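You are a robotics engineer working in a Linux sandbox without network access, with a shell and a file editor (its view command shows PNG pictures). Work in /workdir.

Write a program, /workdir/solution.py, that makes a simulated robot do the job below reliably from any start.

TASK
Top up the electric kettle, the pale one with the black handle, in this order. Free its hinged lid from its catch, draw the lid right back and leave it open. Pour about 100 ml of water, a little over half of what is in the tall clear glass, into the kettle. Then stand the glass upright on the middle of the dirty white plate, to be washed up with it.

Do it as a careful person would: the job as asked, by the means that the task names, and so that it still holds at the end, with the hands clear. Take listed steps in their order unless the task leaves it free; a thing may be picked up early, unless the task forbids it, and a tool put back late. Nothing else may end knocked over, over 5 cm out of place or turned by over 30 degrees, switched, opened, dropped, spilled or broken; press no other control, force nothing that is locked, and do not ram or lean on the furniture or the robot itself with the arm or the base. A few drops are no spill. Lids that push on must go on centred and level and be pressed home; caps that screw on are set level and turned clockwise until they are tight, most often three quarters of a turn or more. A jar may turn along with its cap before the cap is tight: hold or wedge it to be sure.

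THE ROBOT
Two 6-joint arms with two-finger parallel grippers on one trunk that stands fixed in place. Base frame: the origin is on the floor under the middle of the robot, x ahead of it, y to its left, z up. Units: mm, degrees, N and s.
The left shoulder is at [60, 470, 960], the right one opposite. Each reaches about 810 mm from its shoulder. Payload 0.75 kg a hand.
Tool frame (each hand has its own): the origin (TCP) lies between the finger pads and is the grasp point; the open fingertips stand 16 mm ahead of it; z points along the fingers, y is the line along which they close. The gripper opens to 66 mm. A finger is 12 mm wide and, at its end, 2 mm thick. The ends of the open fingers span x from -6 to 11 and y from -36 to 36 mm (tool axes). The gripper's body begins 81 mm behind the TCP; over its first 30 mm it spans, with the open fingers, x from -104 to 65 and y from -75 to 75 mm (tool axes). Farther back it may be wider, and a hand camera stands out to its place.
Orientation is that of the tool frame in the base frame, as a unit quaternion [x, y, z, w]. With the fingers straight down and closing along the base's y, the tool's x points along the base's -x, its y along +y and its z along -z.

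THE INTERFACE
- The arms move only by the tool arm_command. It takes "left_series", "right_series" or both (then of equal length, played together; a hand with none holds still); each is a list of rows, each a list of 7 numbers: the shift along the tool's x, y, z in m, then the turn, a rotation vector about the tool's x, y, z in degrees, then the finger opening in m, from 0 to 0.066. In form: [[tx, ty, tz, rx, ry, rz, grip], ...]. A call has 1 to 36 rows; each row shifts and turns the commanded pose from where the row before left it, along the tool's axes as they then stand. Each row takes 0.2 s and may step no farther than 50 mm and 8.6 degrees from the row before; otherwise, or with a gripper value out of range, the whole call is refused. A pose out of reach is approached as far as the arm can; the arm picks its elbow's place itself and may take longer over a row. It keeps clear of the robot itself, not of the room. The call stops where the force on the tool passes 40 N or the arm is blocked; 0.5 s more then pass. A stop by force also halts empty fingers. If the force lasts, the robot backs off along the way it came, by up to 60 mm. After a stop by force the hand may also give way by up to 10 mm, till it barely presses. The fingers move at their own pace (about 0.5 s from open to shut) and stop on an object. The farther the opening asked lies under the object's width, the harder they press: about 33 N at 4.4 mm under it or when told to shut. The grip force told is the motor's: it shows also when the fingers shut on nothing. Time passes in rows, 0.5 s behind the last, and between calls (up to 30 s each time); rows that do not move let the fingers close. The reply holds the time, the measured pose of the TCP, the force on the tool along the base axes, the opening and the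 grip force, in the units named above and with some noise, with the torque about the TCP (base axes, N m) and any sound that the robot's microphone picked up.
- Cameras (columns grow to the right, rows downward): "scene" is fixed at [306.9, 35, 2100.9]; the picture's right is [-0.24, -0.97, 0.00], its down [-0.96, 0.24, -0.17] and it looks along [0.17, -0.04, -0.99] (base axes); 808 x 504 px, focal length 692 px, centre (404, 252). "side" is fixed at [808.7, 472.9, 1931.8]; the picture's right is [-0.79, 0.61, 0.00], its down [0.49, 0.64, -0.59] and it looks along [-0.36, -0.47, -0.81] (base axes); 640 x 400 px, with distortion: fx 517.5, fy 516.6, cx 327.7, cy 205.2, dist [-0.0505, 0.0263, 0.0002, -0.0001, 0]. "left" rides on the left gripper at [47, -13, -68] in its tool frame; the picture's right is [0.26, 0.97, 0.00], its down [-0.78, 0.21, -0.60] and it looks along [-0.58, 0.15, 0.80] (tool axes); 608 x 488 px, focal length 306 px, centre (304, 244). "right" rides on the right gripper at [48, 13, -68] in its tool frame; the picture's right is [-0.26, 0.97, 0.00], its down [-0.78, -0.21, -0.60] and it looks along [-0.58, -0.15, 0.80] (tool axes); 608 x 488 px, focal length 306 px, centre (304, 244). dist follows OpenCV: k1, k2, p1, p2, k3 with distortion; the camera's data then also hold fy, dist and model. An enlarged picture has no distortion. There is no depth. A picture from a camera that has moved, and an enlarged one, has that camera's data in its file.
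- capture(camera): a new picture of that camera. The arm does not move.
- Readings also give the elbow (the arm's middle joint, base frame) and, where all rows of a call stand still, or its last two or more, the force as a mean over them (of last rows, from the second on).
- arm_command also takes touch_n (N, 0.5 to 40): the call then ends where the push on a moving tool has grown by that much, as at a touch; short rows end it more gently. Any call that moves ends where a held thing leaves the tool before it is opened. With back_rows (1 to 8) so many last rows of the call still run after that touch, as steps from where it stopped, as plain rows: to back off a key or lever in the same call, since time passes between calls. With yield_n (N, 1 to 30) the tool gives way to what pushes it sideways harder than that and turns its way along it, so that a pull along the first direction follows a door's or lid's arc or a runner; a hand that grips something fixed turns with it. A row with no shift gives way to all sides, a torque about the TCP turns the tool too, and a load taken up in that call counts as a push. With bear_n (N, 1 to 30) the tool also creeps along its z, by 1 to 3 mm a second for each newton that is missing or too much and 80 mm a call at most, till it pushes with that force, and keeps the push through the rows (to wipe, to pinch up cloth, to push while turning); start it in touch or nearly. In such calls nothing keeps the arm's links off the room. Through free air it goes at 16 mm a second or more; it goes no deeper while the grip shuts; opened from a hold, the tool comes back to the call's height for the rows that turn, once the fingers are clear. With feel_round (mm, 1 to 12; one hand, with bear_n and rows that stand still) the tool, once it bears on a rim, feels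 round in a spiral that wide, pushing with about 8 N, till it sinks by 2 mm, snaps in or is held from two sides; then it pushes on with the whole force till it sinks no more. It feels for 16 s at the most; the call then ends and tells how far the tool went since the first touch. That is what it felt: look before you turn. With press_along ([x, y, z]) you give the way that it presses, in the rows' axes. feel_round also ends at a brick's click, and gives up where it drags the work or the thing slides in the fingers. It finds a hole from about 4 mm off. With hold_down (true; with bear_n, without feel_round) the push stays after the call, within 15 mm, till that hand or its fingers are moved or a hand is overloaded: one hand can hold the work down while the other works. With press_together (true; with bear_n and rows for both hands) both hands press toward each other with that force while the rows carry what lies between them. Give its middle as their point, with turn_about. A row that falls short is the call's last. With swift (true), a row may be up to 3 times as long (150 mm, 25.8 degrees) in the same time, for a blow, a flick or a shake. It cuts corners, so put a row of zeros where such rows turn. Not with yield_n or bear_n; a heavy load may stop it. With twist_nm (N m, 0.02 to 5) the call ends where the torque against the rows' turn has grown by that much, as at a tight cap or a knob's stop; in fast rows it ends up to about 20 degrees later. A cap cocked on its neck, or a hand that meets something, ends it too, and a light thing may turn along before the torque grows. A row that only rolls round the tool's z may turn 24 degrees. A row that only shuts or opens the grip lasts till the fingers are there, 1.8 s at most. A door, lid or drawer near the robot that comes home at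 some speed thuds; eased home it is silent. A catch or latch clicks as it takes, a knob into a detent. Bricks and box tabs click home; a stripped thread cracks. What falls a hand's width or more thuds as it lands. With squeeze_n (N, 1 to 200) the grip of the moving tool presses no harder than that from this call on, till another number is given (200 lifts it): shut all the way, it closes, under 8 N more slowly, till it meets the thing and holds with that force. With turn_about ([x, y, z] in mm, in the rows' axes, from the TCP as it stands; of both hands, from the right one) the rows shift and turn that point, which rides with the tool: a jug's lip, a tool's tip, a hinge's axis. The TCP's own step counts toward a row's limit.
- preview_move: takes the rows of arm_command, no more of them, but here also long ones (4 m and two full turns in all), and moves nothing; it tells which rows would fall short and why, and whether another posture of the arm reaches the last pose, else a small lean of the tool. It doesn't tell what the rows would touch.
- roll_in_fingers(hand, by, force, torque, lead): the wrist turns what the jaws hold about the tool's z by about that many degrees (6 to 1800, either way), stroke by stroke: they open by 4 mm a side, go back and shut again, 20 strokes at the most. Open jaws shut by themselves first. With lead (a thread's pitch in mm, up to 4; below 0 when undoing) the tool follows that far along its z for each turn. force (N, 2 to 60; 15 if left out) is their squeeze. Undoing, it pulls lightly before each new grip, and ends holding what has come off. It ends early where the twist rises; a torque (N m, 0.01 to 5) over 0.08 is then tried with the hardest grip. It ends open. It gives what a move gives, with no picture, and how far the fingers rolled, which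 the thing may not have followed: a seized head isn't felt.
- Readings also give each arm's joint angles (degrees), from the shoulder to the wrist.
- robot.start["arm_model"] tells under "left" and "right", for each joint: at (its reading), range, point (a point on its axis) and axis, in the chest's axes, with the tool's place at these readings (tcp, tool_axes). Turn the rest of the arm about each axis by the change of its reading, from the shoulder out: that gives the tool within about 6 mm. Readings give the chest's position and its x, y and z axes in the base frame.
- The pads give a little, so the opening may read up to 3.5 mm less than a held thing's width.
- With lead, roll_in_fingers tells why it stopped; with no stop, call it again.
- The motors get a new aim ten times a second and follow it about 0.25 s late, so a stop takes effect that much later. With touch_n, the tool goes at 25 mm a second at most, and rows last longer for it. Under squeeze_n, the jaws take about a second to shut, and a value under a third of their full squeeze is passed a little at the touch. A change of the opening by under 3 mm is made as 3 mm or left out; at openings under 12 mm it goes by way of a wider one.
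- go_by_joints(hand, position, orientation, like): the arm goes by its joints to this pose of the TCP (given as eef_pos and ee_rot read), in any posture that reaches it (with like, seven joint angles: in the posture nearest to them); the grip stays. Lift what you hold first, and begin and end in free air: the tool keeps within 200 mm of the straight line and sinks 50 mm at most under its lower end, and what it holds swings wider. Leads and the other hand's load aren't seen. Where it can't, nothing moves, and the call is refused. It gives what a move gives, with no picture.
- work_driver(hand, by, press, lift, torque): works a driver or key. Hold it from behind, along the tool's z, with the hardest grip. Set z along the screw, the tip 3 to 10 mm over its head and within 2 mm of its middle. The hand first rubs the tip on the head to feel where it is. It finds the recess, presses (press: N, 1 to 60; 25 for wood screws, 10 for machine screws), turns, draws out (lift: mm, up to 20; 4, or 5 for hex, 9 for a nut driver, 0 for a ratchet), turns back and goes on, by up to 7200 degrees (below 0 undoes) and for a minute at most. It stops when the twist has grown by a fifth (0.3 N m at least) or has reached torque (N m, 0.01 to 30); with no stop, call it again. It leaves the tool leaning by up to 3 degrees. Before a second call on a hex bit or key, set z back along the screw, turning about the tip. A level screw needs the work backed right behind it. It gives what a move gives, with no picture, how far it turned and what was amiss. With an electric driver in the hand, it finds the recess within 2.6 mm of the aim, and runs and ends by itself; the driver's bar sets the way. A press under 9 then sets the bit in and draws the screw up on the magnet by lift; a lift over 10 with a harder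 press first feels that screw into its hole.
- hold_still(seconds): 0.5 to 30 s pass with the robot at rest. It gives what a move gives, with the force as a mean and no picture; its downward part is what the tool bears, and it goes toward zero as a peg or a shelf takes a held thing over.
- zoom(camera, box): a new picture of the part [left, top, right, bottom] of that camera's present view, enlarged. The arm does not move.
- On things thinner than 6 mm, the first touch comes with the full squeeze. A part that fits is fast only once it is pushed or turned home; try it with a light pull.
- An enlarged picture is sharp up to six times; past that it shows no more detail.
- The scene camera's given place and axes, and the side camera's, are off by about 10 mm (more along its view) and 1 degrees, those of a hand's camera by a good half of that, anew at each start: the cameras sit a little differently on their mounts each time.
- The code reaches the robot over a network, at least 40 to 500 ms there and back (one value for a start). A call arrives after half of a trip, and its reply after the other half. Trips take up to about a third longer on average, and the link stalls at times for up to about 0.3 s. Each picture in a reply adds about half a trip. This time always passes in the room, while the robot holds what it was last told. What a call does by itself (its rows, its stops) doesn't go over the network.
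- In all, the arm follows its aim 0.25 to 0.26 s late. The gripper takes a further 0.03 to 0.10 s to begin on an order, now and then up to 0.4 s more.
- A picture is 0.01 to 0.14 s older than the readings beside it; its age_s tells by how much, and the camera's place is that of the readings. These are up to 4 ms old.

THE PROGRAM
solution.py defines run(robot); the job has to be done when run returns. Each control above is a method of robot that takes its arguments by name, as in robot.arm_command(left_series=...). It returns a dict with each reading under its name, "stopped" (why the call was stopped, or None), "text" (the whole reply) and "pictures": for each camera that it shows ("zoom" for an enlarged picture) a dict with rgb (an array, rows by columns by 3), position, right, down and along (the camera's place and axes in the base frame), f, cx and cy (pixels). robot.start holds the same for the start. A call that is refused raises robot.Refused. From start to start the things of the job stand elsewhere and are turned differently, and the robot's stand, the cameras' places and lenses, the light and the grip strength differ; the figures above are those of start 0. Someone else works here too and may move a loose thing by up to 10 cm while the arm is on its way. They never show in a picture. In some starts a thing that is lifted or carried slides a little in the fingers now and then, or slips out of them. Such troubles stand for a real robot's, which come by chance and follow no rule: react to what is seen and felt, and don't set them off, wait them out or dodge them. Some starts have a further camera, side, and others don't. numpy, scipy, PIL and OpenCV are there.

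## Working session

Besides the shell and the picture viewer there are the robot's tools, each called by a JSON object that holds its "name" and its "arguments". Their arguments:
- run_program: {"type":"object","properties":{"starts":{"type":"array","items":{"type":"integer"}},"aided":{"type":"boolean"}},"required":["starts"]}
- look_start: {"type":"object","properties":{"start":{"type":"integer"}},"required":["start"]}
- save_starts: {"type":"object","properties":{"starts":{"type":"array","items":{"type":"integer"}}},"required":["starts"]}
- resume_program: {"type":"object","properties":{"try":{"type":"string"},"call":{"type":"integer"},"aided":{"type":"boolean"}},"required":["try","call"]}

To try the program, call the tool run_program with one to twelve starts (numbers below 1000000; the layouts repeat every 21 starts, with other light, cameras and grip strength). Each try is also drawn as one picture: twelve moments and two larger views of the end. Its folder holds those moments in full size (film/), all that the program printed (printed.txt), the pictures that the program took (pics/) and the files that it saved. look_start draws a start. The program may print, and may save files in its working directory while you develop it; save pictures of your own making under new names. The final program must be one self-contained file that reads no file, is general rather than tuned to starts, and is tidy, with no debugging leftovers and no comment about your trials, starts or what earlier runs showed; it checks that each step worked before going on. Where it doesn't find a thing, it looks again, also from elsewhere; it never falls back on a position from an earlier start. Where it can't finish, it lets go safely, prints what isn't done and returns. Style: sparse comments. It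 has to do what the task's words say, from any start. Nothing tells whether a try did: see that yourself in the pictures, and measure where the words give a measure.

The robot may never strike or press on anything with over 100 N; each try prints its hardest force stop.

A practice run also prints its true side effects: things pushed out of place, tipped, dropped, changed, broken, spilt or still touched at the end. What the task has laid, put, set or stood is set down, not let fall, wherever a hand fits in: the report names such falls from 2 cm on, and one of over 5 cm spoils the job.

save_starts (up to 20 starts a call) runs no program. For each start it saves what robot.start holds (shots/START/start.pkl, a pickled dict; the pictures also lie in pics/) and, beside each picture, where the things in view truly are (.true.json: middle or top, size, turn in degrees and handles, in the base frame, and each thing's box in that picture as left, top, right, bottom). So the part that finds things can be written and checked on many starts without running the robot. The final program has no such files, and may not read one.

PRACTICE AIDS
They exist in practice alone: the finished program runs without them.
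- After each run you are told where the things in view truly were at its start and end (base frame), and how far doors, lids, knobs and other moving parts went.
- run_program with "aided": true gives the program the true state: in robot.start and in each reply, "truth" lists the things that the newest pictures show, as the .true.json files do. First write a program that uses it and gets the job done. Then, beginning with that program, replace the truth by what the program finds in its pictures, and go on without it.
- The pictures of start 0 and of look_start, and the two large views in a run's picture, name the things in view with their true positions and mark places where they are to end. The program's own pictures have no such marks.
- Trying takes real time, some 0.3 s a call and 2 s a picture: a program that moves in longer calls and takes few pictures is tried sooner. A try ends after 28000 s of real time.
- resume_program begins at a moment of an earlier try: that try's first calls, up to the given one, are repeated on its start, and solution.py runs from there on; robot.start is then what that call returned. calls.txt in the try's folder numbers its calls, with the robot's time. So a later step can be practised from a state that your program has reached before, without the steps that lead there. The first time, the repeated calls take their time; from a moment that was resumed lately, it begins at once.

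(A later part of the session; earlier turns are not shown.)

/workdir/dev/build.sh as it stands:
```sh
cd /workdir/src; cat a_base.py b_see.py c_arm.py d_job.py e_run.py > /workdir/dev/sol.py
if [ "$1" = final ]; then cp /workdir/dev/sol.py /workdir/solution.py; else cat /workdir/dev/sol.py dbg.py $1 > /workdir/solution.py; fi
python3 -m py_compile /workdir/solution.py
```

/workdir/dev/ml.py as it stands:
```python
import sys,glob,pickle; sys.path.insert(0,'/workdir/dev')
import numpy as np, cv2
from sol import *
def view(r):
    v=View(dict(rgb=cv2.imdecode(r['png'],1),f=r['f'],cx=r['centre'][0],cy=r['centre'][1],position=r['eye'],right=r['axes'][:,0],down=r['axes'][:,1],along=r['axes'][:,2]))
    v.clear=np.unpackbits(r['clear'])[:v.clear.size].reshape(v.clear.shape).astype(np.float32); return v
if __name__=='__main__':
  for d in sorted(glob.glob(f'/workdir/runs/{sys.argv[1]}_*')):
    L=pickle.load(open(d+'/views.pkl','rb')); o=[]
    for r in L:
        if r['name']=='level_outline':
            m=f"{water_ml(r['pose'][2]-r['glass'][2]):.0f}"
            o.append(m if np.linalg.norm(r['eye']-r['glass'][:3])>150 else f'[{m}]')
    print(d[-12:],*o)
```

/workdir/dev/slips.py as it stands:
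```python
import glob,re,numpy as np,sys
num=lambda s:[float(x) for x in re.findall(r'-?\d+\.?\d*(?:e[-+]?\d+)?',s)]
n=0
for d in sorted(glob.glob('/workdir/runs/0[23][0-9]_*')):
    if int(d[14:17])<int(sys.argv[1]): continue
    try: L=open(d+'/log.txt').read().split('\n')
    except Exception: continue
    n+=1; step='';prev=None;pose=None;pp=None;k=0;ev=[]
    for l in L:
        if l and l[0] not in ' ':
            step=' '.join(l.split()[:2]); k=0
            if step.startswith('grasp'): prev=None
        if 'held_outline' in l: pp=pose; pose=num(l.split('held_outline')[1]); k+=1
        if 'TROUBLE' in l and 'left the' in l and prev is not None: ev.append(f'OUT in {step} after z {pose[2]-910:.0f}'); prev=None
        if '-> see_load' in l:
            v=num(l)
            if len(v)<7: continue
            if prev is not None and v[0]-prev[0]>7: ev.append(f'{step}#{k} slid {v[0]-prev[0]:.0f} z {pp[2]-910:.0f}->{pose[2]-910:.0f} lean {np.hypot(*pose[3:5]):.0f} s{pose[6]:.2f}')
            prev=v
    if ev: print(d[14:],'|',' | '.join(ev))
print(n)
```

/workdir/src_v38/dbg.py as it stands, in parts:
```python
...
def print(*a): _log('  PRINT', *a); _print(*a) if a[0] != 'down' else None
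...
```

{"name": "run_program", "arguments": {"starts": [0,7,3,18,12,10,11,5], "aided": true}}

```text
start 0: the program ran to its end; ended at 919 s after 424 calls; force stops 0; side effects: none; picture: runs/040_start0/film.png
truly, at the start (base frame, mm): kettle lid middle [582.0, 210.0, 1109.0], turned to -0.0 degrees (shut 0.0, open 82.0); tall glass middle [626.0, -21.0, 985.0], turned -46.0 degrees; electric kettle middle [588.0, 182.0, 1008.0], turned -76.0 degrees; plate top [558.0, -247.0, 916.0], turned -84.0 degrees; dinner plate middle [558.0, -247.0, 922.0], turned -84.0 degrees
truly, at the end (base frame, mm): kettle lid middle [597.0, 155.0, 1166.0], turned to 81.8 degrees (shut 0.0, open 82.0); tall glass middle [559.0, -248.0, 991.0], turned -96.0 degrees; electric kettle middle [591.0, 176.0, 1008.0], turned -75.0 degrees; plate top [558.0, -247.0, 916.0], turned -84.0 degrees; dinner plate middle [558.0, -247.0, 922.0], turned -84.0 degrees
truly, parts that move: kettle lid turns from 0 (shut) to 82 (open) degrees: -0 at the start, -0 to 82 on the way, 81.8 at the end; kettle switch turns from 0 (shut) to 14 (open) degrees: -0 at the start, -0 to -0 on the way, 0 at the end; cutlery drawer slides from 0 (shut) to 420 (open) mm: 0 at the start, 0 to 0 on the way, 0 at the end
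swing_lid:l! swing_lid:l grasp:r set_down:r grasp:l 176ml [slide 70] TROUBLE the glass slides in the fingers set_down:l grasp:l [slide 55] TROUBLE the glass slides in the fingers set_down:l grasp:l tip:l 72ml(t78.3 m68) 72ml(t78.3 m68) set_down:l grasp:r set_down:r

start 7: the program ran to its end; ended at 451 s after 225 calls; force stops 0; side effects: none; picture: runs/040_start7/film.png
truly, at the start (base frame, mm): kettle lid middle [367.0, 38.0, 1109.0], turned to -0.0 degrees (shut 0.0, open 82.0); tall glass middle [519.0, -167.0, 985.0], turned 144.0 degrees; electric kettle middle [390.0, 54.0, 1008.0], turned 37.0 degrees; plate top [430.0, -370.0, 916.0], turned -90.0 degrees; dinner plate middle [430.0, -370.0, 922.0], turned -90.0 degrees; dial middle [570.0, 570.0, 958.0], turned to 0.0 degrees (shut 0.0, open 355.0); dish brush middle [560.0, -555.0, 930.0], turned -82.0 degrees; kitchen timer middle [570.0, 570.0, 927.0], turned -65.0 degrees; fork middle [625.0, -555.0, 921.0], turned -87.0 degrees; cutlery drawer middle [489.0, -468.0, 774.0], slid to 0.0 (shut 0.0, open 420.0)
truly, at the end (base frame, mm): kettle lid middle [405.0, 68.0, 1166.0], turned to 82.0 degrees (shut 0.0, open 82.0); tall glass middle [426.0, -371.0, 991.0], turned 96.0 degrees; electric kettle middle [388.0, 54.0, 1008.0], turned 37.0 degrees; plate top [430.0, -370.0, 916.0], turned -90.0 degrees; dinner plate middle [430.0, -370.0, 922.0], turned -90.0 degrees; dial middle [570.0, 570.0, 958.0], turned to 0.0 degrees (shut 0.0, open 355.0); dish brush middle [560.0, -555.0, 930.0], turned -82.0 degrees; kitchen timer middle [570.0, 570.0, 927.0], turned -65.0 degrees; fork middle [625.0, -555.0, 921.0], turned -87.0 degrees
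truly, parts that move: kettle lid turns from 0 (shut) to 82 (open) degrees: -0 at the start, -0 to 82 on the way, 82 at the end; dial turns from 0 (shut) to 355 (open) degrees: 0 at the start, 0 to 0 on the way, 0 at the end; cutlery drawer slides from 0 (shut) to 420 (open) mm: 0 at the start, 0 to 0 on the way, 0 at the end; kettle switch turns from 0 (shut) to 14 (open) degrees: -0 at the start, -0 to -0 on the way, 0 at the end
swing_lid:l grasp:r 176ml [slide 35] TROUBLE the glass slides in the fingers set_down:r grasp:r tip:r 78ml(t78.0 m71) 78ml(t78.0 m71) set_down:r

start 3: the program ran to its end; ended at 492 s after 264 calls; force stops 0; side effects: none; picture: runs/040_start3/film.png
truly, at the start (base frame, mm): kettle lid middle [585.0, 238.0, 1109.0], turned to -0.0 degrees (shut 0.0, open 82.0); tall glass middle [559.0, 33.0, 985.0], turned 123.0 degrees; electric kettle middle [609.0, 223.0, 1008.0], turned -30.0 degrees; plate top [580.0, -220.0, 916.0], turned -90.0 degrees; dinner plate middle [580.0, -220.0, 922.0], turned -90.0 degrees
truly, at the end (base frame, mm): kettle lid middle [632.0, 211.0, 1166.0], turned to 81.8 degrees (shut 0.0, open 82.0); tall glass middle [578.0, -221.0, 991.0], turned 79.0 degrees; electric kettle middle [613.0, 221.0, 1008.0], turned -30.0 degrees; plate top [580.0, -220.0, 916.0], turned -90.0 degrees
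truly, parts that move: kettle lid turns from 0 (shut) to 82 (open) degrees: -0 at the start, -0 to 81.9 on the way, 81.8 at the end; kettle switch turns from 0 (shut) to 14 (open) degrees: -0 at the start, -0 to -0 on the way, 0 at the end; dial turns from 0 (shut) to 355 (open) degrees: 0 at the start, 0 to 0 on the way, 0 at the end
swing_lid:l grasp:l 177ml tip:l 82ml(t77.8 m73) 82ml(t77.8 m73) set_down:l grasp:r [slide 55] TROUBLE the glass has slid to its rim set_down:r grasp:r set_down:r

start 18: the program ran to its end; ended at 352 s after 164 calls; force stops 0; side effects: none; picture: runs/040_start18/film.png
truly, at the start (base frame, mm): kettle lid middle [475.0, 115.0, 1109.0], turned to -0.0 degrees (shut 0.0, open 82.0); tall glass middle [441.0, -75.0, 985.0], turned -99.0 degrees; electric kettle middle [476.0, 143.0, 1008.0], turned 88.0 degrees; plate top [430.0, -320.0, 916.0], turned -90.0 degrees; dinner plate middle [430.0, -320.0, 922.0], turned -90.0 degrees; dish brush middle [560.0, -505.0, 930.0], turned -82.0 degrees; dial middle [570.0, 620.0, 958.0], turned to 0.0 degrees (shut 0.0, open 355.0); kitchen timer middle [570.0, 620.0, 927.0], turned -65.0 degrees; fork middle [625.0, -505.0, 921.0], turned -87.0 degrees; cutlery drawer middle [489.0, -418.0, 774.0], slid to 0.0 (shut 0.0, open 420.0)
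truly, at the end (base frame, mm): kettle lid middle [473.0, 167.0, 1166.0], turned to 81.9 degrees (shut 0.0, open 82.0); tall glass middle [430.0, -320.0, 991.0], turned -155.0 degrees; electric kettle middle [472.0, 145.0, 1008.0], turned 87.0 degrees; plate top [430.0, -320.0, 916.0], turned -90.0 degrees; dinner plate middle [430.0, -320.0, 922.0], turned -90.0 degrees; dish brush middle [560.0, -505.0, 930.0], turned -82.0 degrees; dial middle [570.0, 620.0, 958.0], turned to 0.0 degrees (shut 0.0, open 355.0); kitchen timer middle [570.0, 620.0, 927.0], turned -65.0 degrees; fork middle [625.0, -505.0, 921.0], turned -87.0 degrees
truly, parts that move: kettle lid turns from 0 (shut) to 82 (open) degrees: -0 at the start, -0 to 82 on the way, 81.9 at the end; dial turns from 0 (shut) to 355 (open) degrees: 0 at the start, 0 to 0 on the way, 0 at the end; cutlery drawer slides from 0 (shut) to 420 (open) mm: 0 at the start, 0 to 0 on the way, 0 at the end; kettle switch turns from 0 (shut) to 14 (open) degrees: -0 at the start, -0 to -0 on the way, 0 at the end
swing_lid:l grasp:r 177ml tip:r 84ml(t78.1 m70) 84ml(t78.1 m70) set_down:r

start 12: the program ran to its end; ended at 637 s after 315 calls; force stops 0; side effects: none; picture: runs/040_start12/film.png
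truly, at the start (base frame, mm): kettle lid middle [612.0, 308.0, 1109.0], turned to -0.0 degrees (shut 0.0, open 82.0); tall glass middle [558.0, -77.0, 985.0], turned -49.0 degrees; electric kettle middle [613.0, 336.0, 1008.0], turned 90.0 degrees; plate top [530.0, -270.0, 916.0], turned -90.0 degrees; dinner plate middle [530.0, -270.0, 922.0], turned -90.0 degrees; dish brush middle [660.0, -455.0, 930.0], turned -82.0 degrees
truly, at the end (base frame, mm): kettle lid middle [612.0, 356.0, 1166.0], turned to 81.9 degrees (shut 0.0, open 82.0); tall glass middle [528.0, -273.0, 991.0], turned -59.0 degrees; electric kettle middle [612.0, 334.0, 1008.0], turned 89.0 degrees; plate top [530.0, -270.0, 916.0], turned -90.0 degrees; dinner plate middle [530.0, -270.0, 922.0], turned -90.0 degrees
truly, parts that move: kettle lid turns from 0 (shut) to 82 (open) degrees: -0 at the start, -0 to 82 on the way, 81.9 at the end; kettle switch turns from 0 (shut) to 14 (open) degrees: -0 at the start, -0 to -0 on the way, 0 at the end; dial turns from 0 (shut) to 355 (open) degrees: 0 at the start, 0 to 0 on the way, 0 at the end
swing_lid:l grasp:l 176ml tip:l 84ml(t78.5 m67) 84ml(t78.5 m67) set_down:l grasp:r [slide 70] TROUBLE the glass has slid to its rim set_down:r grasp:r [slide 80] TROUBLE the glass has slid to its rim set_down:r grasp:r set_down:r

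start 10: the program ran to its end; ended at 907 s after 440 calls; force stops 0; side effects: none; picture: runs/040_start10/film.png
truly, at the start (base frame, mm): kettle lid middle [366.0, 103.0, 1109.0], turned to -0.0 degrees (shut 0.0, open 82.0); tall glass middle [409.0, -119.0, 985.0], turned -71.0 degrees; electric kettle middle [338.0, 103.0, 1008.0], turned -178.0 degrees; plate top [430.0, -370.0, 916.0], turned -90.0 degrees; dinner plate middle [430.0, -370.0, 922.0], turned -90.0 degrees; dial middle [570.0, 570.0, 958.0], turned to 0.0 degrees (shut 0.0, open 355.0); kettle switch middle [310.0, 199.0, 932.0], turned to -0.0 degrees (shut 0.0, open 14.0); dish brush middle [560.0, -555.0, 930.0], turned -82.0 degrees; kitchen timer middle [570.0, 570.0, 927.0], turned -65.0 degrees; fork middle [625.0, -555.0, 921.0], turned -87.0 degrees; cutlery drawer middle [489.0, -468.0, 774.0], slid to 0.0 (shut 0.0, open 420.0)
truly, at the end (base frame, mm): kettle lid middle [316.0, 102.0, 1166.0], turned to 81.8 degrees (shut 0.0, open 82.0); tall glass middle [430.0, -371.0, 991.0], turned -61.0 degrees; electric kettle middle [338.0, 105.0, 1008.0], turned -176.0 degrees; dinner plate middle [430.0, -370.0, 922.0], turned -90.0 degrees; dial middle [570.0, 570.0, 958.0], turned to 0.0 degrees (shut 0.0, open 355.0); dish brush middle [560.0, -555.0, 930.0], turned -82.0 degrees; kitchen timer middle [570.0, 570.0, 927.0], turned -65.0 degrees; kettle switch middle [307.0, 199.0, 932.0], turned to 0.0 degrees (shut 0.0, open 14.0); fork middle [625.0, -555.0, 921.0], turned -87.0 degrees
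truly, parts that move: kettle lid turns from 0 (shut) to 82 (open) degrees: -0 at the start, -0 to 82 on the way, 81.8 at the end; dial turns from 0 (shut) to 355 (open) degrees: 0 at the start, 0 to 0 on the way, 0 at the end; kettle switch turns from 0 (shut) to 14 (open) degrees: -0 at the start, -0 to -0 on the way, 0 at the end; cutlery drawer slides from 0 (shut) to 420 (open) mm: 0 at the start, 0 to 0 on the way, 0 at the end
swing_lid:l grasp:r! grasp:r set_down:r grasp:l 177ml [slide 70] TROUBLE the glass slides in the fingers set_down:l grasp:l [slide 35] TROUBLE the glass slides in the fingers set_down:l grasp:l tip:l 77ml(t78.5 m66) 77ml(t78.5 m66) set_down:l grasp:r set_down:r

start 11: the program ran to its end; ended at 900 s after 404 calls; force stops 0; side effects: none; picture: runs/040_start11/film.png
truly, at the start (base frame, mm): kettle lid middle [563.0, 280.0, 1109.0], turned to -0.0 degrees (shut 0.0, open 82.0); tall glass middle [616.0, 0.0, 985.0], turned -135.0 degrees; electric kettle middle [589.0, 269.0, 1008.0], turned -22.0 degrees; plate top [580.0, -220.0, 916.0], turned -90.0 degrees; dinner plate middle [580.0, -220.0, 922.0], turned -90.0 degrees
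truly, at the end (base frame, mm): kettle lid middle [613.0, 261.0, 1166.0], turned to 81.8 degrees (shut 0.0, open 82.0); tall glass middle [578.0, -223.0, 991.0], turned -173.0 degrees; electric kettle middle [593.0, 268.0, 1008.0], turned -22.0 degrees; plate top [580.0, -220.0, 916.0], turned -90.0 degrees
truly, parts that move: kettle lid turns from 0 (shut) to 82 (open) degrees: -0 at the start, -0 to 82 on the way, 81.8 at the end; kettle switch turns from 0 (shut) to 14 (open) degrees: -0 at the start, -0 to -0 on the way, 0 at the end; dial turns from 0 (shut) to 355 (open) degrees: 0 at the start, 0 to 0 on the way, 0 at the end
swing_lid:l grasp:l! grasp:l 175ml [slide 80] TROUBLE the glass slides in the fingers set_down:l grasp:l! grasp:l TROUBLE the left arm fell short [slide 55] TROUBLE the glass slides in the fingers set_down:l grasp:l! grasp:l tip:l 68ml(t78.6 m66) 68ml(t78.6 m66) [slide 54] set_down:l grasp:r set_down:r

start 5: the program ran to its end; ended at 615 s after 314 calls; force stops 0; side effects: none; picture: runs/040_start5/film.png
truly, at the start (base frame, mm): kettle lid middle [505.0, 238.0, 1109.0], turned to -0.0 degrees (shut 0.0, open 82.0); tall glass middle [623.0, -15.0, 985.0], turned -67.0 degrees; electric kettle middle [533.0, 241.0, 1008.0], turned 8.0 degrees; plate top [530.0, -270.0, 916.0], turned -90.0 degrees; dinner plate middle [530.0, -270.0, 922.0], turned -90.0 degrees; dish brush middle [660.0, -455.0, 930.0], turned -82.0 degrees
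truly, at the end (base frame, mm): kettle lid middle [557.0, 245.0, 1166.0], turned to 82.0 degrees (shut 0.0, open 82.0); tall glass middle [529.0, -271.0, 991.0], turned -123.0 degrees; electric kettle middle [536.0, 241.0, 1008.0], turned 8.0 degrees; plate top [530.0, -270.0, 916.0], turned -90.0 degrees; dinner plate middle [530.0, -270.0, 922.0], turned -90.0 degrees; dish brush middle [660.0, -455.0, 930.0], turned -82.0 degrees
truly, parts that move: kettle lid turns from 0 (shut) to 82 (open) degrees: -0 at the start, -0 to 82 on the way, 82 at the end; kettle switch turns from 0 (shut) to 14 (open) degrees: -0 at the start, -0 to -0 on the way, 0 at the end
swing_lid:l grasp:l 175ml [slide 35] TROUBLE the glass slides in the fingers set_down:l grasp:l tip:l 76ml(t78.5 m67) 76ml(t78.5 m67) set_down:l grasp:r [slide 70] TROUBLE the glass has slid to its rim set_down:r grasp:r set_down:r
```

```bash
cd /workdir; python3 - <<'E'
import glob,re,numpy as np
num=lambda s:[float(x) for x in re.findall(r'-?\d+\.?\d*(?:e[-+]?\d+)?',s)]
E=[]
for d in sorted(glob.glob('/workdir/runs/040_*')):
    for l in open(d+'/log.txt'):
        if 'held_outline' in l:
            e=num(l.split('err')[1])[:3]; E.append(e)
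            if abs(e[2])>9 or np.hypot(*e[:2])>12: print(d[14:],l.strip()[:170])
E=np.array(E); print(len(E),E.mean(0),E.std(0))
E
grep -v " look " runs/040_start11/log.txt | grep -B14 -A12 SHORT | cut -c1-230; python3 dev/ml.py 040
```

```text
040_start0 #145 held_outline [525.9   3.5 961.2   0.1   1.4   0. ] sharp 0.14 err [-2.3  1.4  9.2] tilt 1
040_start0 #149 held_outline [ 429.8  139.4 1156.3   -0.3    1.5    0. ] sharp 0.16 err [-1.3  3.8 10.3] tilt 1
040_start10 #170 held_outline [ 350.   -48.1 1265.3    1.4    0.6    0. ] sharp 0.17 err [-2.2  4.2  9.3] tilt 0
040_start10 #176 held_outline [ 356.7 -135.7  963.3    0.9    4.7   -0. ] sharp 0.15 err [-6.2  7.1 13.1] tilt 3
040_start10 #178 held_outline [ 365.1 -140.   931.6    0.1    0.4   -0. ] sharp 0.13 err [-8.4  6.9 10.6] tilt 7
040_start12 #48 held_outline [ 535.7   20.7 1063.2    0.8    3.     0. ] sharp 0.11 err [-2.3  2.6  9.1] tilt 1
302 [-1.6294702   1.50794702  3.48013245] [2.80576967 1.86567188 2.41888322]
  -> settle ('left', ([-41.6,  11.9, 123.6,  -0.2, -31.6,   0.2]), ([-0.7, -1.1, -1. ]), ([-0.1,  0. , -0. ]), 'lead', ([-0.6,  9. , -4.3]))
  -> follow ('left', ([-41.6,  16.4, 116.5,  -0.5, -28.9,   0.5]), ([-1.2, -0.8, -1.5]))
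  -> set_grip 60.0
  #92 held_outline [479.5  98.3 911.9   0.5  -0.1  -0. ] sharp 0.15 err [-0.6  1.6  1.9] tilt 0
  -> see_load [(([-2. , -0.1,  4. ]), ([-55.7,  -0.5, -13.6]), 60.0)]
  -> follow ('left', ([-41.7,  11.1, 113.4,  -1.4, -19.8,   1.2]), ([-0.5, -1.9, -7.8]))
  #94 held_outline [478.8  98.6 956.5   0.9   0.8   0. ] sharp 0.15 err [-0.2  1.4  1.5] tilt 1
  -> see_load [(([-1.3, -0. ,  4.3]), ([-55.7,  -0.1, -13.3]), 60.0)]
line_up left
  likeness 1.0
carry left
  -> follow ('left', ([-35. , -10.6, 122.2,  -1.9,  -7.7,   1.8]), ([-0.4, -2.2, -6.8]))
  #96 held_outline [ 453.9  195.4 1040.5   -0.2   -0.2   -0. ] sharp 0.14 err [-0.4  1.6  2.5] tilt 0
  -> see_load [(([-2.4, -0.1,  3.9]), ([-55.5,  -0.1, -14.1]), 60.0)]
  SHORT ["left hand out of reach, approached as far as the arm can: row 7 (row 7: the arm can't take that pose from this posture; short by 9.0 mm and 1.0 degrees)"]
  TROUBLE in follow the left arm fell short
  -> regain ('left', ([-31.5, -19.3, 121.2,   1.4,   2.9,  -1.7]), ([-0.4,  0.7, -3.6]))
  -> follow ('left', ([-31.8, -35.4, 111.6,   0.8,  28.4,  -0.8]), ([ 0.6, -0.8, -2.3]))
  #98 held_outline [ 369.1  279.7 1193.7    0.3    0.2   -0. ] sharp 0.13 err [-0.7  1.3  2.7] tilt 1
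  -> see_load [(([-2.5, -0. ,  4. ]), ([-55.5,  -0.1, -14.2]), 60.0)]
  -> follow ('left', ([-13.3, -37.4, 108.2, -28.6,  38.4,  28.3]), ([-2.4,  0.6, -0.3]))
  #100 held_outline [ 373.   334.3 1213.1    0.7    0.1   -0. ] sharp 0.12 err [-0.9  2.3  2.1] tilt 1
  -> see_load [(([-1.8, -0.2,  4. ]), ([-55.4,  -0.3, -14.5]), 60.0)]
  -> follow ('left', ([  6.9, -15.8, 113.5, -76.4,  42.4,  86.2]), ([-1.8,  0.2, -0.1]))
  #102 held_outline [ 491.1  388.1 1107.     1.1   -0.1    0. ] sharp 0.17 err [-1.   2.7  1.9] tilt 1
  -> see_load [(([-2.5, -0.1,  3.6]), ([-55.5,  -0.1, -14.1]), 60.0)]
  -> follow ('left', ([ 14.5,  13.6,  97.6, -85.8,  55.8, 106.2]), ([-0.6, -0.1,  0.5]))
--
  #118 held_outline [485.2 104.7 961.6   1.8   2.4  -0. ] sharp 0.19 err [-1.6  1.3  3.5] tilt 1
  -> see_load [(([49.6,  0.6, 17.4]), ([-55.9,  -0.7, -12.7]), 61.6)]
  -> follow ('left', ([-40.7,   8.8, 110.5,   0.2, -15.7,  -0.5]), ([-0.2,  0.1, -0.8]))
  #120 held_outline [488.  101.8 932.8   0.8   0.6   0. ] sharp 0.20 err [-1.3  1.7  3.7] tilt 1
  -> see_load [(([49.4,  0.7, 17.5]), ([-55.9,  -0.6, -12.6]), 61.6)]
  -> follow ('left', ([-40.8,   9.5, 111.3,   0.6, -17.5,  -1.2]), ([-0.5, -0.3, -0.1]))
  -> settle ('left', ([-40.8,   9.5, 111.3,   0.6, -17.5,  -1.2]), ([-0.5, -0.3, -0.1]), ([-0.2, -0.7,  0. ]), 'lead', ([-1.2,  9.5,  4.3]))
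  -> follow ('left', ([-40.7,  11. , 112.7,   0.8, -21.5,  -1.3]), ([-0.4, -0.7,  7.9]))
  -> follow ('left', ([-40.8,  11. , 112.5,  -0. , -21. ,  -0.7]), ([-0.2, -0.8,  2. ]))
  -> set_grip 66.0
  -> follow ('left', ([-40.7,   2.3, 121.2,   1.2, -20.4,  -1.4]), ([ 0.1, -1.1, -0.9]))
  -> follow ('left', ([-40.7, -11.2, 134. ,   1.7, -20.2,  -2.1]), ([ 0.5, -1.8, -0. ]))
  -> set_grip 66.0
  -> set_grip 66.0
  SHORT ["left hand out of reach, approached as far as the arm can: row 10 (row 10: the arm can't take that pose from this posture; short by 19.0 mm and 2.0 degrees)"]
  -> regain ('left', ([-28.3, -28.6, 128. ,   4.4,   1.5,  -4.5]), ([ 0.2,  1.4, -1.2]))
  -> travel ('left', ([ -0.5, -44. , 112. ,   0.6,  45.1,  -0.7]), ([-0.8, -1.1, -1. ]))
  -> travel ('right', ([ -0. , -44.6, 112. ,  -0.1,  45.5,   0.1]), ([-4.3, -0.1,  1.4]))
  likeness 1.0
top_up
take left
pick_up left
  -> travel ('right', ([ -0. , -44.6, 112. ,  -0.1,  45.5,   0.1]), ([-4.3, -0.1,  1.4]))
see_glass left
  -> travel ('left', ([-40.4, -16.6, 106.3,  -0.3,  49.2,   0.5]), ([-0. ,  1.5, -0.1]))
  #122 glass_outline [491.1  98.3 909.7   0.    0.    0. ] sharp 0.27 err [ 1.1  1.3 -0.3] tilt 0
  #123 level 84.0 ml 177.2 score 0.39
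s/040_start0 176 175 177 177 178 177 [72] 73 71
/040_start10 176 177 177 176 176 177 [77] 78 77
/040_start11 177 176 174 176 178 177 177 [68] 72 69
/040_start12 176 175 [84] 88 87 86 86
/040_start18 177 177 [84] 78
s/040_start3 177 179 [82] 77 77 75
s/040_start5 176 175 179 [76] 75 74 73
s/040_start7 177 175 177 [78] 71
```

```bash
cd /workdir; rm -rf src_v40; cp -r src src_v40; sh dev/build.sh
```

```text
(no output)
```

{"name": "run_program", "arguments": {"starts": [1113,1114,1115,1116,1117,1118,1119,1120,1121,1122,1123,1124]}}

```text
start 1113: the program ran to its end; ended at 484 s after 252 calls; force stops 0; side effects: none; picture: runs/041_start1113/film.png
truly, at the start (base frame, mm): kettle lid middle [582.0, 210.0, 1109.0], turned to -0.0 degrees (shut 0.0, open 82.0); tall glass middle [626.0, -21.0, 985.0], turned -46.0 degrees; electric kettle middle [588.0, 182.0, 1008.0], turned -76.0 degrees; plate top [558.0, -247.0, 916.0], turned -84.0 degrees; dinner plate middle [558.0, -247.0, 922.0], turned -84.0 degrees
truly, at the end (base frame, mm): kettle lid middle [597.0, 156.0, 1166.0], turned to 82.0 degrees (shut 0.0, open 82.0); tall glass middle [560.0, -249.0, 991.0], turned -62.0 degrees; electric kettle middle [592.0, 177.0, 1008.0], turned -76.0 degrees; plate top [558.0, -247.0, 916.0], turned -84.0 degrees; dinner plate middle [558.0, -247.0, 922.0], turned -84.0 degrees
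truly, parts that move: kettle lid turns from 0 (shut) to 82 (open) degrees: -0 at the start, -0 to 82 on the way, 82 at the end; kettle switch turns from 0 (shut) to 14 (open) degrees: -0 at the start, -0 to -0 on the way, 0 at the end; dial turns from 0 (shut) to 355 (open) degrees: 0 at the start, 0 to 0 on the way, 0 at the end
swing_lid:l grasp:r set_down:r grasp:l 177ml tip:l 70ml(t77.9 m72) 70ml(t77.9 m72) set_down:l grasp:r set_down:r

start 1114: the program ran to its end; ended at 519 s after 250 calls; force stops 0; side effects: none; picture: runs/041_start1114/film.png
truly, at the start (base frame, mm): kettle lid middle [589.0, 206.0, 1109.0], turned to -0.0 degrees (shut 0.0, open 82.0); tall glass middle [591.0, -119.0, 985.0], turned 101.0 degrees; electric kettle middle [580.0, 179.0, 1008.0], turned -106.0 degrees; plate top [530.0, -370.0, 916.0], turned -90.0 degrees; dinner plate middle [530.0, -370.0, 922.0], turned -90.0 degrees; kettle switch middle [481.0, 182.0, 932.0], turned to -0.0 degrees (shut 0.0, open 14.0); dial middle [670.0, 570.0, 958.0], turned to 0.0 degrees (shut 0.0, open 355.0); dish brush middle [660.0, -555.0, 930.0], turned -82.0 degrees; kitchen timer middle [670.0, 570.0, 927.0], turned -65.0 degrees
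truly, at the end (base frame, mm): kettle lid middle [576.0, 158.0, 1166.0], turned to 82.0 degrees (shut 0.0, open 82.0); tall glass middle [529.0, -373.0, 991.0], turned 79.0 degrees; electric kettle middle [582.0, 180.0, 1008.0], turned -106.0 degrees; plate top [530.0, -370.0, 916.0], turned -90.0 degrees; dinner plate middle [530.0, -370.0, 922.0], turned -90.0 degrees; dial middle [670.0, 570.0, 958.0], turned to 0.0 degrees (shut 0.0, open 355.0)
truly, parts that move: kettle lid turns from 0 (shut) to 82 (open) degrees: -0 at the start, -0 to 82 on the way, 82 at the end; kettle switch turns from 0 (shut) to 14 (open) degrees: -0 at the start, -0 to -0 on the way, 0 at the end; dial turns from 0 (shut) to 355 (open) degrees: 0 at the start, 0 to 0 on the way, 0 at the end
swing_lid:l grasp:r set_down:r grasp:l 177ml tip:l 74ml(t78.6 m66) 74ml(t78.6 m66) set_down:l grasp:r set_down:r

start 1115: the program ran to its end; ended at 446 s after 234 calls; force stops 0; side effects: none; picture: runs/041_start1115/film.png
truly, at the start (base frame, mm): kettle lid middle [524.0, 277.0, 1109.0], turned to -0.0 degrees (shut 0.0, open 82.0); tall glass middle [577.0, -19.0, 985.0], turned 53.0 degrees; electric kettle middle [501.0, 260.0, 1008.0], turned -141.0 degrees; plate top [530.0, -270.0, 916.0], turned -90.0 degrees; kettle switch middle [422.0, 321.0, 932.0], turned to -0.0 degrees (shut 0.0, open 14.0); dinner plate middle [530.0, -270.0, 922.0], turned -90.0 degrees; dish brush middle [660.0, -455.0, 930.0], turned -82.0 degrees
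truly, at the end (base frame, mm): kettle lid middle [485.0, 247.0, 1166.0], turned to 81.8 degrees (shut 0.0, open 82.0); tall glass middle [529.0, -273.0, 991.0], turned -1.0 degrees; electric kettle middle [502.0, 261.0, 1008.0], turned -141.0 degrees; plate top [530.0, -270.0, 916.0], turned -90.0 degrees; kettle switch middle [423.0, 321.0, 932.0], turned to 0.0 degrees (shut 0.0, open 14.0); dinner plate middle [530.0, -270.0, 922.0], turned -90.0 degrees; dish brush middle [660.0, -455.0, 930.0], turned -82.0 degrees
truly, parts that move: kettle lid turns from 0 (shut) to 82 (open) degrees: -0 at the start, -0 to 82 on the way, 81.8 at the end; kettle switch turns from 0 (shut) to 14 (open) degrees: -0 at the start, -0 to -0 on the way, 0 at the end; cutlery drawer slides from 0 (shut) to 420 (open) mm: 0 at the start, 0 to 0 on the way, 0 at the end; dial turns from 0 (shut) to 355 (open) degrees: 0 at the start, 0 to 0 on the way, 0 at the end
swing_lid:l grasp:l 176ml tip:l 77ml(t78.1 m70) 77ml(t78.1 m70) set_down:l grasp:r set_down:r

start 1116: the program ran to its end; ended at 453 s after 214 calls; force stops 0; side effects: none; picture: runs/041_start1116/film.png
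truly, at the start (base frame, mm): kettle lid middle [585.0, 238.0, 1109.0], turned to -0.0 degrees (shut 0.0, open 82.0); tall glass middle [559.0, 33.0, 985.0], turned 123.0 degrees; electric kettle middle [609.0, 223.0, 1008.0], turned -30.0 degrees; plate top [580.0, -220.0, 916.0], turned -90.0 degrees; dinner plate middle [580.0, -220.0, 922.0], turned -90.0 degrees
truly, at the end (base frame, mm): kettle lid middle [632.0, 211.0, 1166.0], turned to 81.8 degrees (shut 0.0, open 82.0); tall glass middle [580.0, -221.0, 991.0], turned 81.0 degrees; electric kettle middle [613.0, 222.0, 1008.0], turned -30.0 degrees; plate top [580.0, -220.0, 916.0], turned -90.0 degrees
truly, parts that move: kettle lid turns from 0 (shut) to 82 (open) degrees: -0 at the start, -0 to 82 on the way, 81.8 at the end; cutlery drawer slides from 0 (shut) to 420 (open) mm: 0 at the start, 0 to 0 on the way, 0 at the end; kettle switch turns from 0 (shut) to 14 (open) degrees: -0 at the start, -0 to -0 on the way, 0 at the end; dial turns from 0 (shut) to 355 (open) degrees: 0 at the start, 0 to 0 on the way, 0 at the end
swing_lid:l grasp:l 177ml tip:l 79ml(t78.1 m71) 79ml(t78.1 m71) set_down:l grasp:r set_down:r

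start 1117: the program ran to its end; ended at 501 s after 224 calls; force stops 0; side effects: none; picture: runs/041_start1117/film.png
truly, at the start (base frame, mm): kettle lid middle [411.0, 102.0, 1109.0], turned to -0.0 degrees (shut 0.0, open 82.0); tall glass middle [438.0, -144.0, 985.0], turned 158.0 degrees; electric kettle middle [428.0, 79.0, 1008.0], turned -53.0 degrees; plate top [430.0, -370.0, 916.0], turned -90.0 degrees; dinner plate middle [430.0, -370.0, 922.0], turned -90.0 degrees; dial middle [570.0, 570.0, 958.0], turned to 0.0 degrees (shut 0.0, open 355.0); dish brush middle [560.0, -555.0, 930.0], turned -82.0 degrees; kitchen timer middle [570.0, 570.0, 927.0], turned -65.0 degrees; fork middle [625.0, -555.0, 921.0], turned -87.0 degrees; cutlery drawer middle [489.0, -468.0, 774.0], slid to 0.0 (shut 0.0, open 420.0)
truly, at the end (base frame, mm): kettle lid middle [444.0, 58.0, 1166.0], turned to 81.8 degrees (shut 0.0, open 82.0); tall glass middle [427.0, -368.0, 991.0], turned 175.0 degrees; electric kettle middle [431.0, 75.0, 1008.0], turned -53.0 degrees; plate top [430.0, -370.0, 916.0], turned -90.0 degrees; dinner plate middle [430.0, -370.0, 922.0], turned -90.0 degrees; dial middle [570.0, 570.0, 958.0], turned to 0.0 degrees (shut 0.0, open 355.0); dish brush middle [560.0, -555.0, 930.0], turned -82.0 degrees; kitchen timer middle [570.0, 570.0, 927.0], turned -65.0 degrees; fork middle [625.0, -555.0, 921.0], turned -87.0 degrees
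truly, parts that move: kettle lid turns from 0 (shut) to 82 (open) degrees: -0 at the start, -0 to 82 on the way, 81.8 at the end; dial turns from 0 (shut) to 355 (open) degrees: 0 at the start, 0 to 0 on the way, 0 at the end; cutlery drawer slides from 0 (shut) to 420 (open) mm: 0 at the start, 0 to 0 on the way, 0 at the end; kettle switch turns from 0 (shut) to 14 (open) degrees: -0 at the start, -0 to -0 on the way, 0 at the end
swing_lid:l grasp:l 177ml tip:l 74ml(t78.1 m71) 74ml(t78.1 m71) set_down:l grasp:r set_down:r

start 1118: the program ran to its end; ended at 405 s after 202 calls; force stops 0; side effects: none; picture: runs/041_start1118/film.png
truly, at the start (base frame, mm): kettle lid middle [505.0, 238.0, 1109.0], turned to -0.0 degrees (shut 0.0, open 82.0); tall glass middle [623.0, -15.0, 985.0], turned -67.0 degrees; electric kettle middle [533.0, 241.0, 1008.0], turned 8.0 degrees; plate top [530.0, -270.0, 916.0], turned -90.0 degrees; dinner plate middle [530.0, -270.0, 922.0], turned -90.0 degrees; dish brush middle [660.0, -455.0, 930.0], turned -82.0 degrees
truly, at the end (base frame, mm): kettle lid middle [556.0, 245.0, 1166.0], turned to 81.8 degrees (shut 0.0, open 82.0); tall glass middle [528.0, -271.0, 991.0], turned -120.0 degrees; electric kettle middle [535.0, 241.0, 1008.0], turned 9.0 degrees; plate top [530.0, -270.0, 916.0], turned -90.0 degrees; dinner plate middle [530.0, -270.0, 922.0], turned -90.0 degrees; dish brush middle [660.0, -455.0, 930.0], turned -82.0 degrees
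truly, parts that move: kettle lid turns from 0 (shut) to 82 (open) degrees: -0 at the start, -0 to 82 on the way, 81.8 at the end; kettle switch turns from 0 (shut) to 14 (open) degrees: -0 at the start, -0 to -0 on the way, 0 at the end; cutlery drawer slides from 0 (shut) to 420 (open) mm: 0 at the start, 0 to 0 on the way, 0 at the end
swing_lid:l grasp:l 175ml tip:l 74ml(t78.7 m65) 74ml(t78.7 m65) set_down:l grasp:r set_down:r

start 1119: the program ran to its end; ended at 391 s after 199 calls; force stops 0; side effects: none; picture: runs/041_start1119/film.png
truly, at the start (base frame, mm): kettle lid middle [569.0, 190.0, 1109.0], turned to -0.0 degrees (shut 0.0, open 82.0); tall glass middle [557.0, -41.0, 985.0], turned 82.0 degrees; electric kettle middle [563.0, 218.0, 1008.0], turned 102.0 degrees; plate top [530.0, -270.0, 916.0], turned -90.0 degrees; dinner plate middle [530.0, -270.0, 922.0], turned -90.0 degrees; dish brush middle [660.0, -455.0, 930.0], turned -82.0 degrees
truly, at the end (base frame, mm): kettle lid middle [557.0, 239.0, 1166.0], turned to 81.8 degrees (shut 0.0, open 82.0); tall glass middle [528.0, -271.0, 991.0], turned 35.0 degrees; electric kettle middle [562.0, 218.0, 1008.0], turned 102.0 degrees; plate top [530.0, -270.0, 916.0], turned -90.0 degrees; dinner plate middle [530.0, -270.0, 922.0], turned -90.0 degrees; dish brush middle [660.0, -455.0, 930.0], turned -82.0 degrees
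truly, parts that move: kettle lid turns from 0 (shut) to 82 (open) degrees: -0 at the start, -0 to 82 on the way, 81.8 at the end; kettle switch turns from 0 (shut) to 14 (open) degrees: -0 at the start, -0 to -0 on the way, 0 at the end; dial turns from 0 (shut) to 355 (open) degrees: 0 at the start, 0 to 0 on the way, 0 at the end; cutlery drawer slides from 0 (shut) to 420 (open) mm: 0 at the start, 0 to 0 on the way, 0 at the end
swing_lid:l grasp:l 175ml tip:l 68ml(t78.4 m67) 68ml(t78.4 m67) set_down:l grasp:r set_down:r

start 1120: the program ran to its end; ended at 333 s after 171 calls; force stops 0; side effects: none; picture: runs/041_start1120/film.png
truly, at the start (base frame, mm): kettle lid middle [367.0, 38.0, 1109.0], turned to -0.0 degrees (shut 0.0, open 82.0); tall glass middle [519.0, -167.0, 985.0], turned 144.0 degrees; electric kettle middle [390.0, 54.0, 1008.0], turned 37.0 degrees; plate top [430.0, -370.0, 916.0], turned -90.0 degrees; dinner plate middle [430.0, -370.0, 922.0], turned -90.0 degrees; dial middle [570.0, 570.0, 958.0], turned to 0.0 degrees (shut 0.0, open 355.0); dish brush middle [560.0, -555.0, 930.0], turned -82.0 degrees; kitchen timer middle [570.0, 570.0, 927.0], turned -65.0 degrees; fork middle [625.0, -555.0, 921.0], turned -87.0 degrees; cutlery drawer middle [489.0, -468.0, 774.0], slid to 0.0 (shut 0.0, open 420.0)
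truly, at the end (base frame, mm): kettle lid middle [403.0, 69.0, 1166.0], turned to 82.0 degrees (shut 0.0, open 82.0); tall glass middle [430.0, -372.0, 991.0], turned 96.0 degrees; electric kettle middle [386.0, 55.0, 1008.0], turned 38.0 degrees; plate top [430.0, -370.0, 916.0], turned -90.0 degrees; dinner plate middle [430.0, -370.0, 922.0], turned -90.0 degrees; dial middle [570.0, 570.0, 958.0], turned to 0.0 degrees (shut 0.0, open 355.0); dish brush middle [560.0, -555.0, 930.0], turned -82.0 degrees; kitchen timer middle [570.0, 570.0, 927.0], turned -65.0 degrees; fork middle [625.0, -555.0, 921.0], turned -87.0 degrees
truly, parts that move: kettle lid turns from 0 (shut) to 82 (open) degrees: -0 at the start, -0 to 82 on the way, 82 at the end; dial turns from 0 (shut) to 355 (open) degrees: 0 at the start, 0 to 0 on the way, 0 at the end; cutlery drawer slides from 0 (shut) to 420 (open) mm: 0 at the start, 0 to 0 on the way, 0 at the end; kettle switch turns from 0 (shut) to 14 (open) degrees: -0 at the start, -0 to -0 on the way, 0 at the end
swing_lid:l grasp:r 175ml tip:r 81ml(t78.1 m70) 81ml(t78.1 m70) set_down:r

start 1121: the program ran to its end; ended at 480 s after 198 calls; force stops 0; side effects: none; picture: runs/041_start1121/film.png
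truly, at the start (base frame, mm): kettle lid middle [403.0, 176.0, 1109.0], turned to -0.0 degrees (shut 0.0, open 82.0); tall glass middle [429.0, -13.0, 985.0], turned -7.0 degrees; electric kettle middle [431.0, 182.0, 1008.0], turned 14.0 degrees; plate top [430.0, -270.0, 916.0], turned -90.0 degrees; dinner plate middle [430.0, -270.0, 922.0], turned -90.0 degrees; dish brush middle [560.0, -455.0, 930.0], turned -82.0 degrees; dial middle [570.0, 670.0, 958.0], turned to 0.0 degrees (shut 0.0, open 355.0); kitchen timer middle [570.0, 670.0, 927.0], turned -65.0 degrees; fork middle [625.0, -455.0, 921.0], turned -87.0 degrees; cutlery drawer middle [489.0, -369.0, 774.0], slid to 0.0 (shut 0.0, open 420.0)
truly, at the end (base frame, mm): kettle lid middle [456.0, 187.0, 1166.0], turned to 81.8 degrees (shut 0.0, open 82.0); tall glass middle [428.0, -271.0, 991.0], turned -82.0 degrees; electric kettle middle [435.0, 182.0, 1008.0], turned 11.0 degrees; plate top [430.0, -270.0, 916.0], turned -90.0 degrees; dish brush middle [560.0, -455.0, 930.0], turned -82.0 degrees; dinner plate middle [430.0, -270.0, 922.0], turned -90.0 degrees; dial middle [570.0, 670.0, 958.0], turned to 0.0 degrees (shut 0.0, open 355.0); fork middle [625.0, -455.0, 921.0], turned -87.0 degrees; kitchen timer middle [570.0, 670.0, 927.0], turned -65.0 degrees
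truly, parts that move: kettle lid turns from 0 (shut) to 82 (open) degrees: -0 at the start, -0 to 82 on the way, 81.8 at the end; dial turns from 0 (shut) to 355 (open) degrees: 0 at the start, 0 to 0 on the way, 0 at the end; cutlery drawer slides from 0 (shut) to 420 (open) mm: 0 at the start, 0 to 0 on the way, 0 at the end; kettle switch turns from 0 (shut) to 14 (open) degrees: -0 at the start, -0 to -0 on the way, 0 at the end
swing_lid:l grasp:l 176ml tip:l 78ml(t78.3 m69) 78ml(t78.3 m69) set_down:l grasp:r set_down:r

start 1122: the program ran to its end; ended at 411 s after 210 calls; force stops 0; side effects: none; picture: runs/041_start1122/film.png
truly, at the start (base frame, mm): kettle lid middle [604.0, 325.0, 1109.0], turned to -0.0 degrees (shut 0.0, open 82.0); tall glass middle [536.0, 29.0, 985.0], turned 172.0 degrees; electric kettle middle [606.0, 353.0, 1008.0], turned 86.0 degrees; plate top [480.0, -220.0, 916.0], turned -90.0 degrees; dinner plate middle [480.0, -220.0, 922.0], turned -90.0 degrees; dish brush middle [610.0, -405.0, 930.0], turned -82.0 degrees; fork middle [675.0, -405.0, 921.0], turned -87.0 degrees
truly, at the end (base frame, mm): kettle lid middle [605.0, 373.0, 1166.0], turned to 82.0 degrees (shut 0.0, open 82.0); tall glass middle [477.0, -222.0, 991.0], turned 155.0 degrees; electric kettle middle [604.0, 352.0, 1008.0], turned 86.0 degrees; plate top [480.0, -220.0, 916.0], turned -90.0 degrees; dish brush middle [610.0, -405.0, 930.0], turned -82.0 degrees; dinner plate middle [480.0, -220.0, 922.0], turned -90.0 degrees
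truly, parts that move: kettle lid turns from 0 (shut) to 82 (open) degrees: -0 at the start, -0 to 82 on the way, 82 at the end; kettle switch turns from 0 (shut) to 14 (open) degrees: -0 at the start, -0 to -0 on the way, 0 at the end; dial turns from 0 (shut) to 355 (open) degrees: 0 at the start, 0 to 0 on the way, 0 at the end
swing_lid:l grasp:l 177ml tip:l 81ml(t78.0 m71) 81ml(t78.0 m71) set_down:l grasp:r set_down:r

start 1123: the program ran to its end; ended at 663 s after 313 calls; force stops 0; side effects: none; picture: runs/041_start1123/film.png
truly, at the start (base frame, mm): kettle lid middle [366.0, 103.0, 1109.0], turned to -0.0 degrees (shut 0.0, open 82.0); tall glass middle [409.0, -119.0, 985.0], turned -71.0 degrees; electric kettle middle [338.0, 103.0, 1008.0], turned -178.0 degrees; plate top [430.0, -370.0, 916.0], turned -90.0 degrees; dinner plate middle [430.0, -370.0, 922.0], turned -90.0 degrees; dial middle [570.0, 570.0, 958.0], turned to 0.0 degrees (shut 0.0, open 355.0); kettle switch middle [310.0, 199.0, 932.0], turned to -0.0 degrees (shut 0.0, open 14.0); dish brush middle [560.0, -555.0, 930.0], turned -82.0 degrees; kitchen timer middle [570.0, 570.0, 927.0], turned -65.0 degrees; fork middle [625.0, -555.0, 921.0], turned -87.0 degrees; cutlery drawer middle [489.0, -468.0, 774.0], slid to 0.0 (shut 0.0, open 420.0)
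truly, at the end (base frame, mm): kettle lid middle [316.0, 102.0, 1166.0], turned to 81.8 degrees (shut 0.0, open 82.0); tall glass middle [428.0, -371.0, 991.0], turned -88.0 degrees; electric kettle middle [337.0, 105.0, 1008.0], turned -175.0 degrees; plate top [430.0, -370.0, 916.0], turned -90.0 degrees; dinner plate middle [430.0, -370.0, 922.0], turned -90.0 degrees; dial middle [570.0, 570.0, 958.0], turned to 0.0 degrees (shut 0.0, open 355.0); dish brush middle [560.0, -555.0, 930.0], turned -82.0 degrees; kitchen timer middle [570.0, 570.0, 927.0], turned -65.0 degrees; kettle switch middle [305.0, 199.0, 932.0], turned to 0.0 degrees (shut 0.0, open 14.0); fork middle [625.0, -555.0, 921.0], turned -87.0 degrees
truly, parts that move: kettle lid turns from 0 (shut) to 82 (open) degrees: -0 at the start, -0 to 82 on the way, 81.8 at the end; dial turns from 0 (shut) to 355 (open) degrees: 0 at the start, 0 to 0 on the way, 0 at the end; kettle switch turns from 0 (shut) to 14 (open) degrees: -0 at the start, -0 to -0 on the way, 0 at the end; cutlery drawer slides from 0 (shut) to 420 (open) mm: 0 at the start, 0 to 0 on the way, 0 at the end
swing_lid:l grasp:r set_down:r grasp:l 177ml tip:l 88ml(t78.2 m69) 88ml(t78.2 m69) tip:l 72ml(t79.3 m60) 72ml(t79.3 m60) set_down:l grasp:r set_down:r

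start 1124: the program ran to its end; ended at 535 s after 243 calls; force stops 0; side effects: none; picture: runs/041_start1124/film.png
truly, at the start (base frame, mm): kettle lid middle [563.0, 280.0, 1109.0], turned to -0.0 degrees (shut 0.0, open 82.0); tall glass middle [616.0, 0.0, 985.0], turned -135.0 degrees; electric kettle middle [589.0, 269.0, 1008.0], turned -22.0 degrees; plate top [580.0, -220.0, 916.0], turned -90.0 degrees; dinner plate middle [580.0, -220.0, 922.0], turned -90.0 degrees
truly, at the end (base frame, mm): kettle lid middle [610.0, 261.0, 1166.0], turned to 81.8 degrees (shut 0.0, open 82.0); tall glass middle [580.0, -223.0, 991.0], turned -162.0 degrees; electric kettle middle [590.0, 269.0, 1008.0], turned -22.0 degrees; plate top [580.0, -220.0, 916.0], turned -90.0 degrees
truly, parts that move: kettle lid turns from 0 (shut) to 82 (open) degrees: -0 at the start, -0 to 82 on the way, 81.8 at the end; kettle switch turns from 0 (shut) to 14 (open) degrees: -0 at the start, -0 to -0 on the way, 0 at the end; cutlery drawer slides from 0 (shut) to 420 (open) mm: 0 at the start, 0 to 0 on the way, 0 at the end
swing_lid:l grasp:l! grasp:l 176ml tip:l 78ml(t78.5 m67) 78ml(t78.5 m67) set_down:l grasp:r set_down:r
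```

```bash
cd /workdir; python3 dev/ml.py 041; python3 dev/slips.py 0 >/dev/null; sed -i 's#0\[23\]\[0-9\]_#0[2-9][0-9]_#' dev/slips.py; python3 dev/slips.py 41; grep -h SOUND runs/041_*/log.txt | sort | uniq -c | sort -rn | head; cat dev/ml.py
```

```text
41_start1113 177 176 176 178 [70] 76 74
41_start1114 177 177 178 [74] 76 74
41_start1115 177 175 [77] 81 80
41_start1116 177 179 [79] 76 74
41_start1117 178 177 [74] 81 79
41_start1118 176 175 [74] 73 72
41_start1119 176 175 [68] 72 70
41_start1120 171 177 [81] 78
41_start1121 176 176 [78] 77 74
41_start1122 177 177 [81] 81 78
41_start1123 177 176 177 [88] [88] [72] 70 67
41_start1124 177 175 175 [78] 78 75
041_start1117 | carry left#6 slid 10 z 253->143 lean 3 s0.15
12
import sys,glob,pickle; sys.path.insert(0,'/workdir/dev')
import numpy as np, cv2
from sol import *
def view(r):
    v=View(dict(rgb=cv2.imdecode(r['png'],1),f=r['f'],cx=r['centre'][0],cy=r['centre'][1],position=r['eye'],right=r['axes'][:,0],down=r['axes'][:,1],along=r['axes'][:,2]))
    v.clear=np.unpackbits(r['clear'])[:v.clear.size].reshape(v.clear.shape).astype(np.float32); return v
if __name__=='__main__':
  for d in sorted(glob.glob(f'/workdir/runs/{sys.argv[1]}_*')):
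    L=pickle.load(open(d+'/views.pkl','rb')); o=[]
    for r in L:
        if r['name']=='level_outline':
            m=f"{water_ml(r['pose'][2]-r['glass'][2]):.0f}"
            o.append(m if np.linalg.norm(r['eye']-r['glass'][:3])>150 else f'[{m}]')
    print(d[-12:],*o)
```

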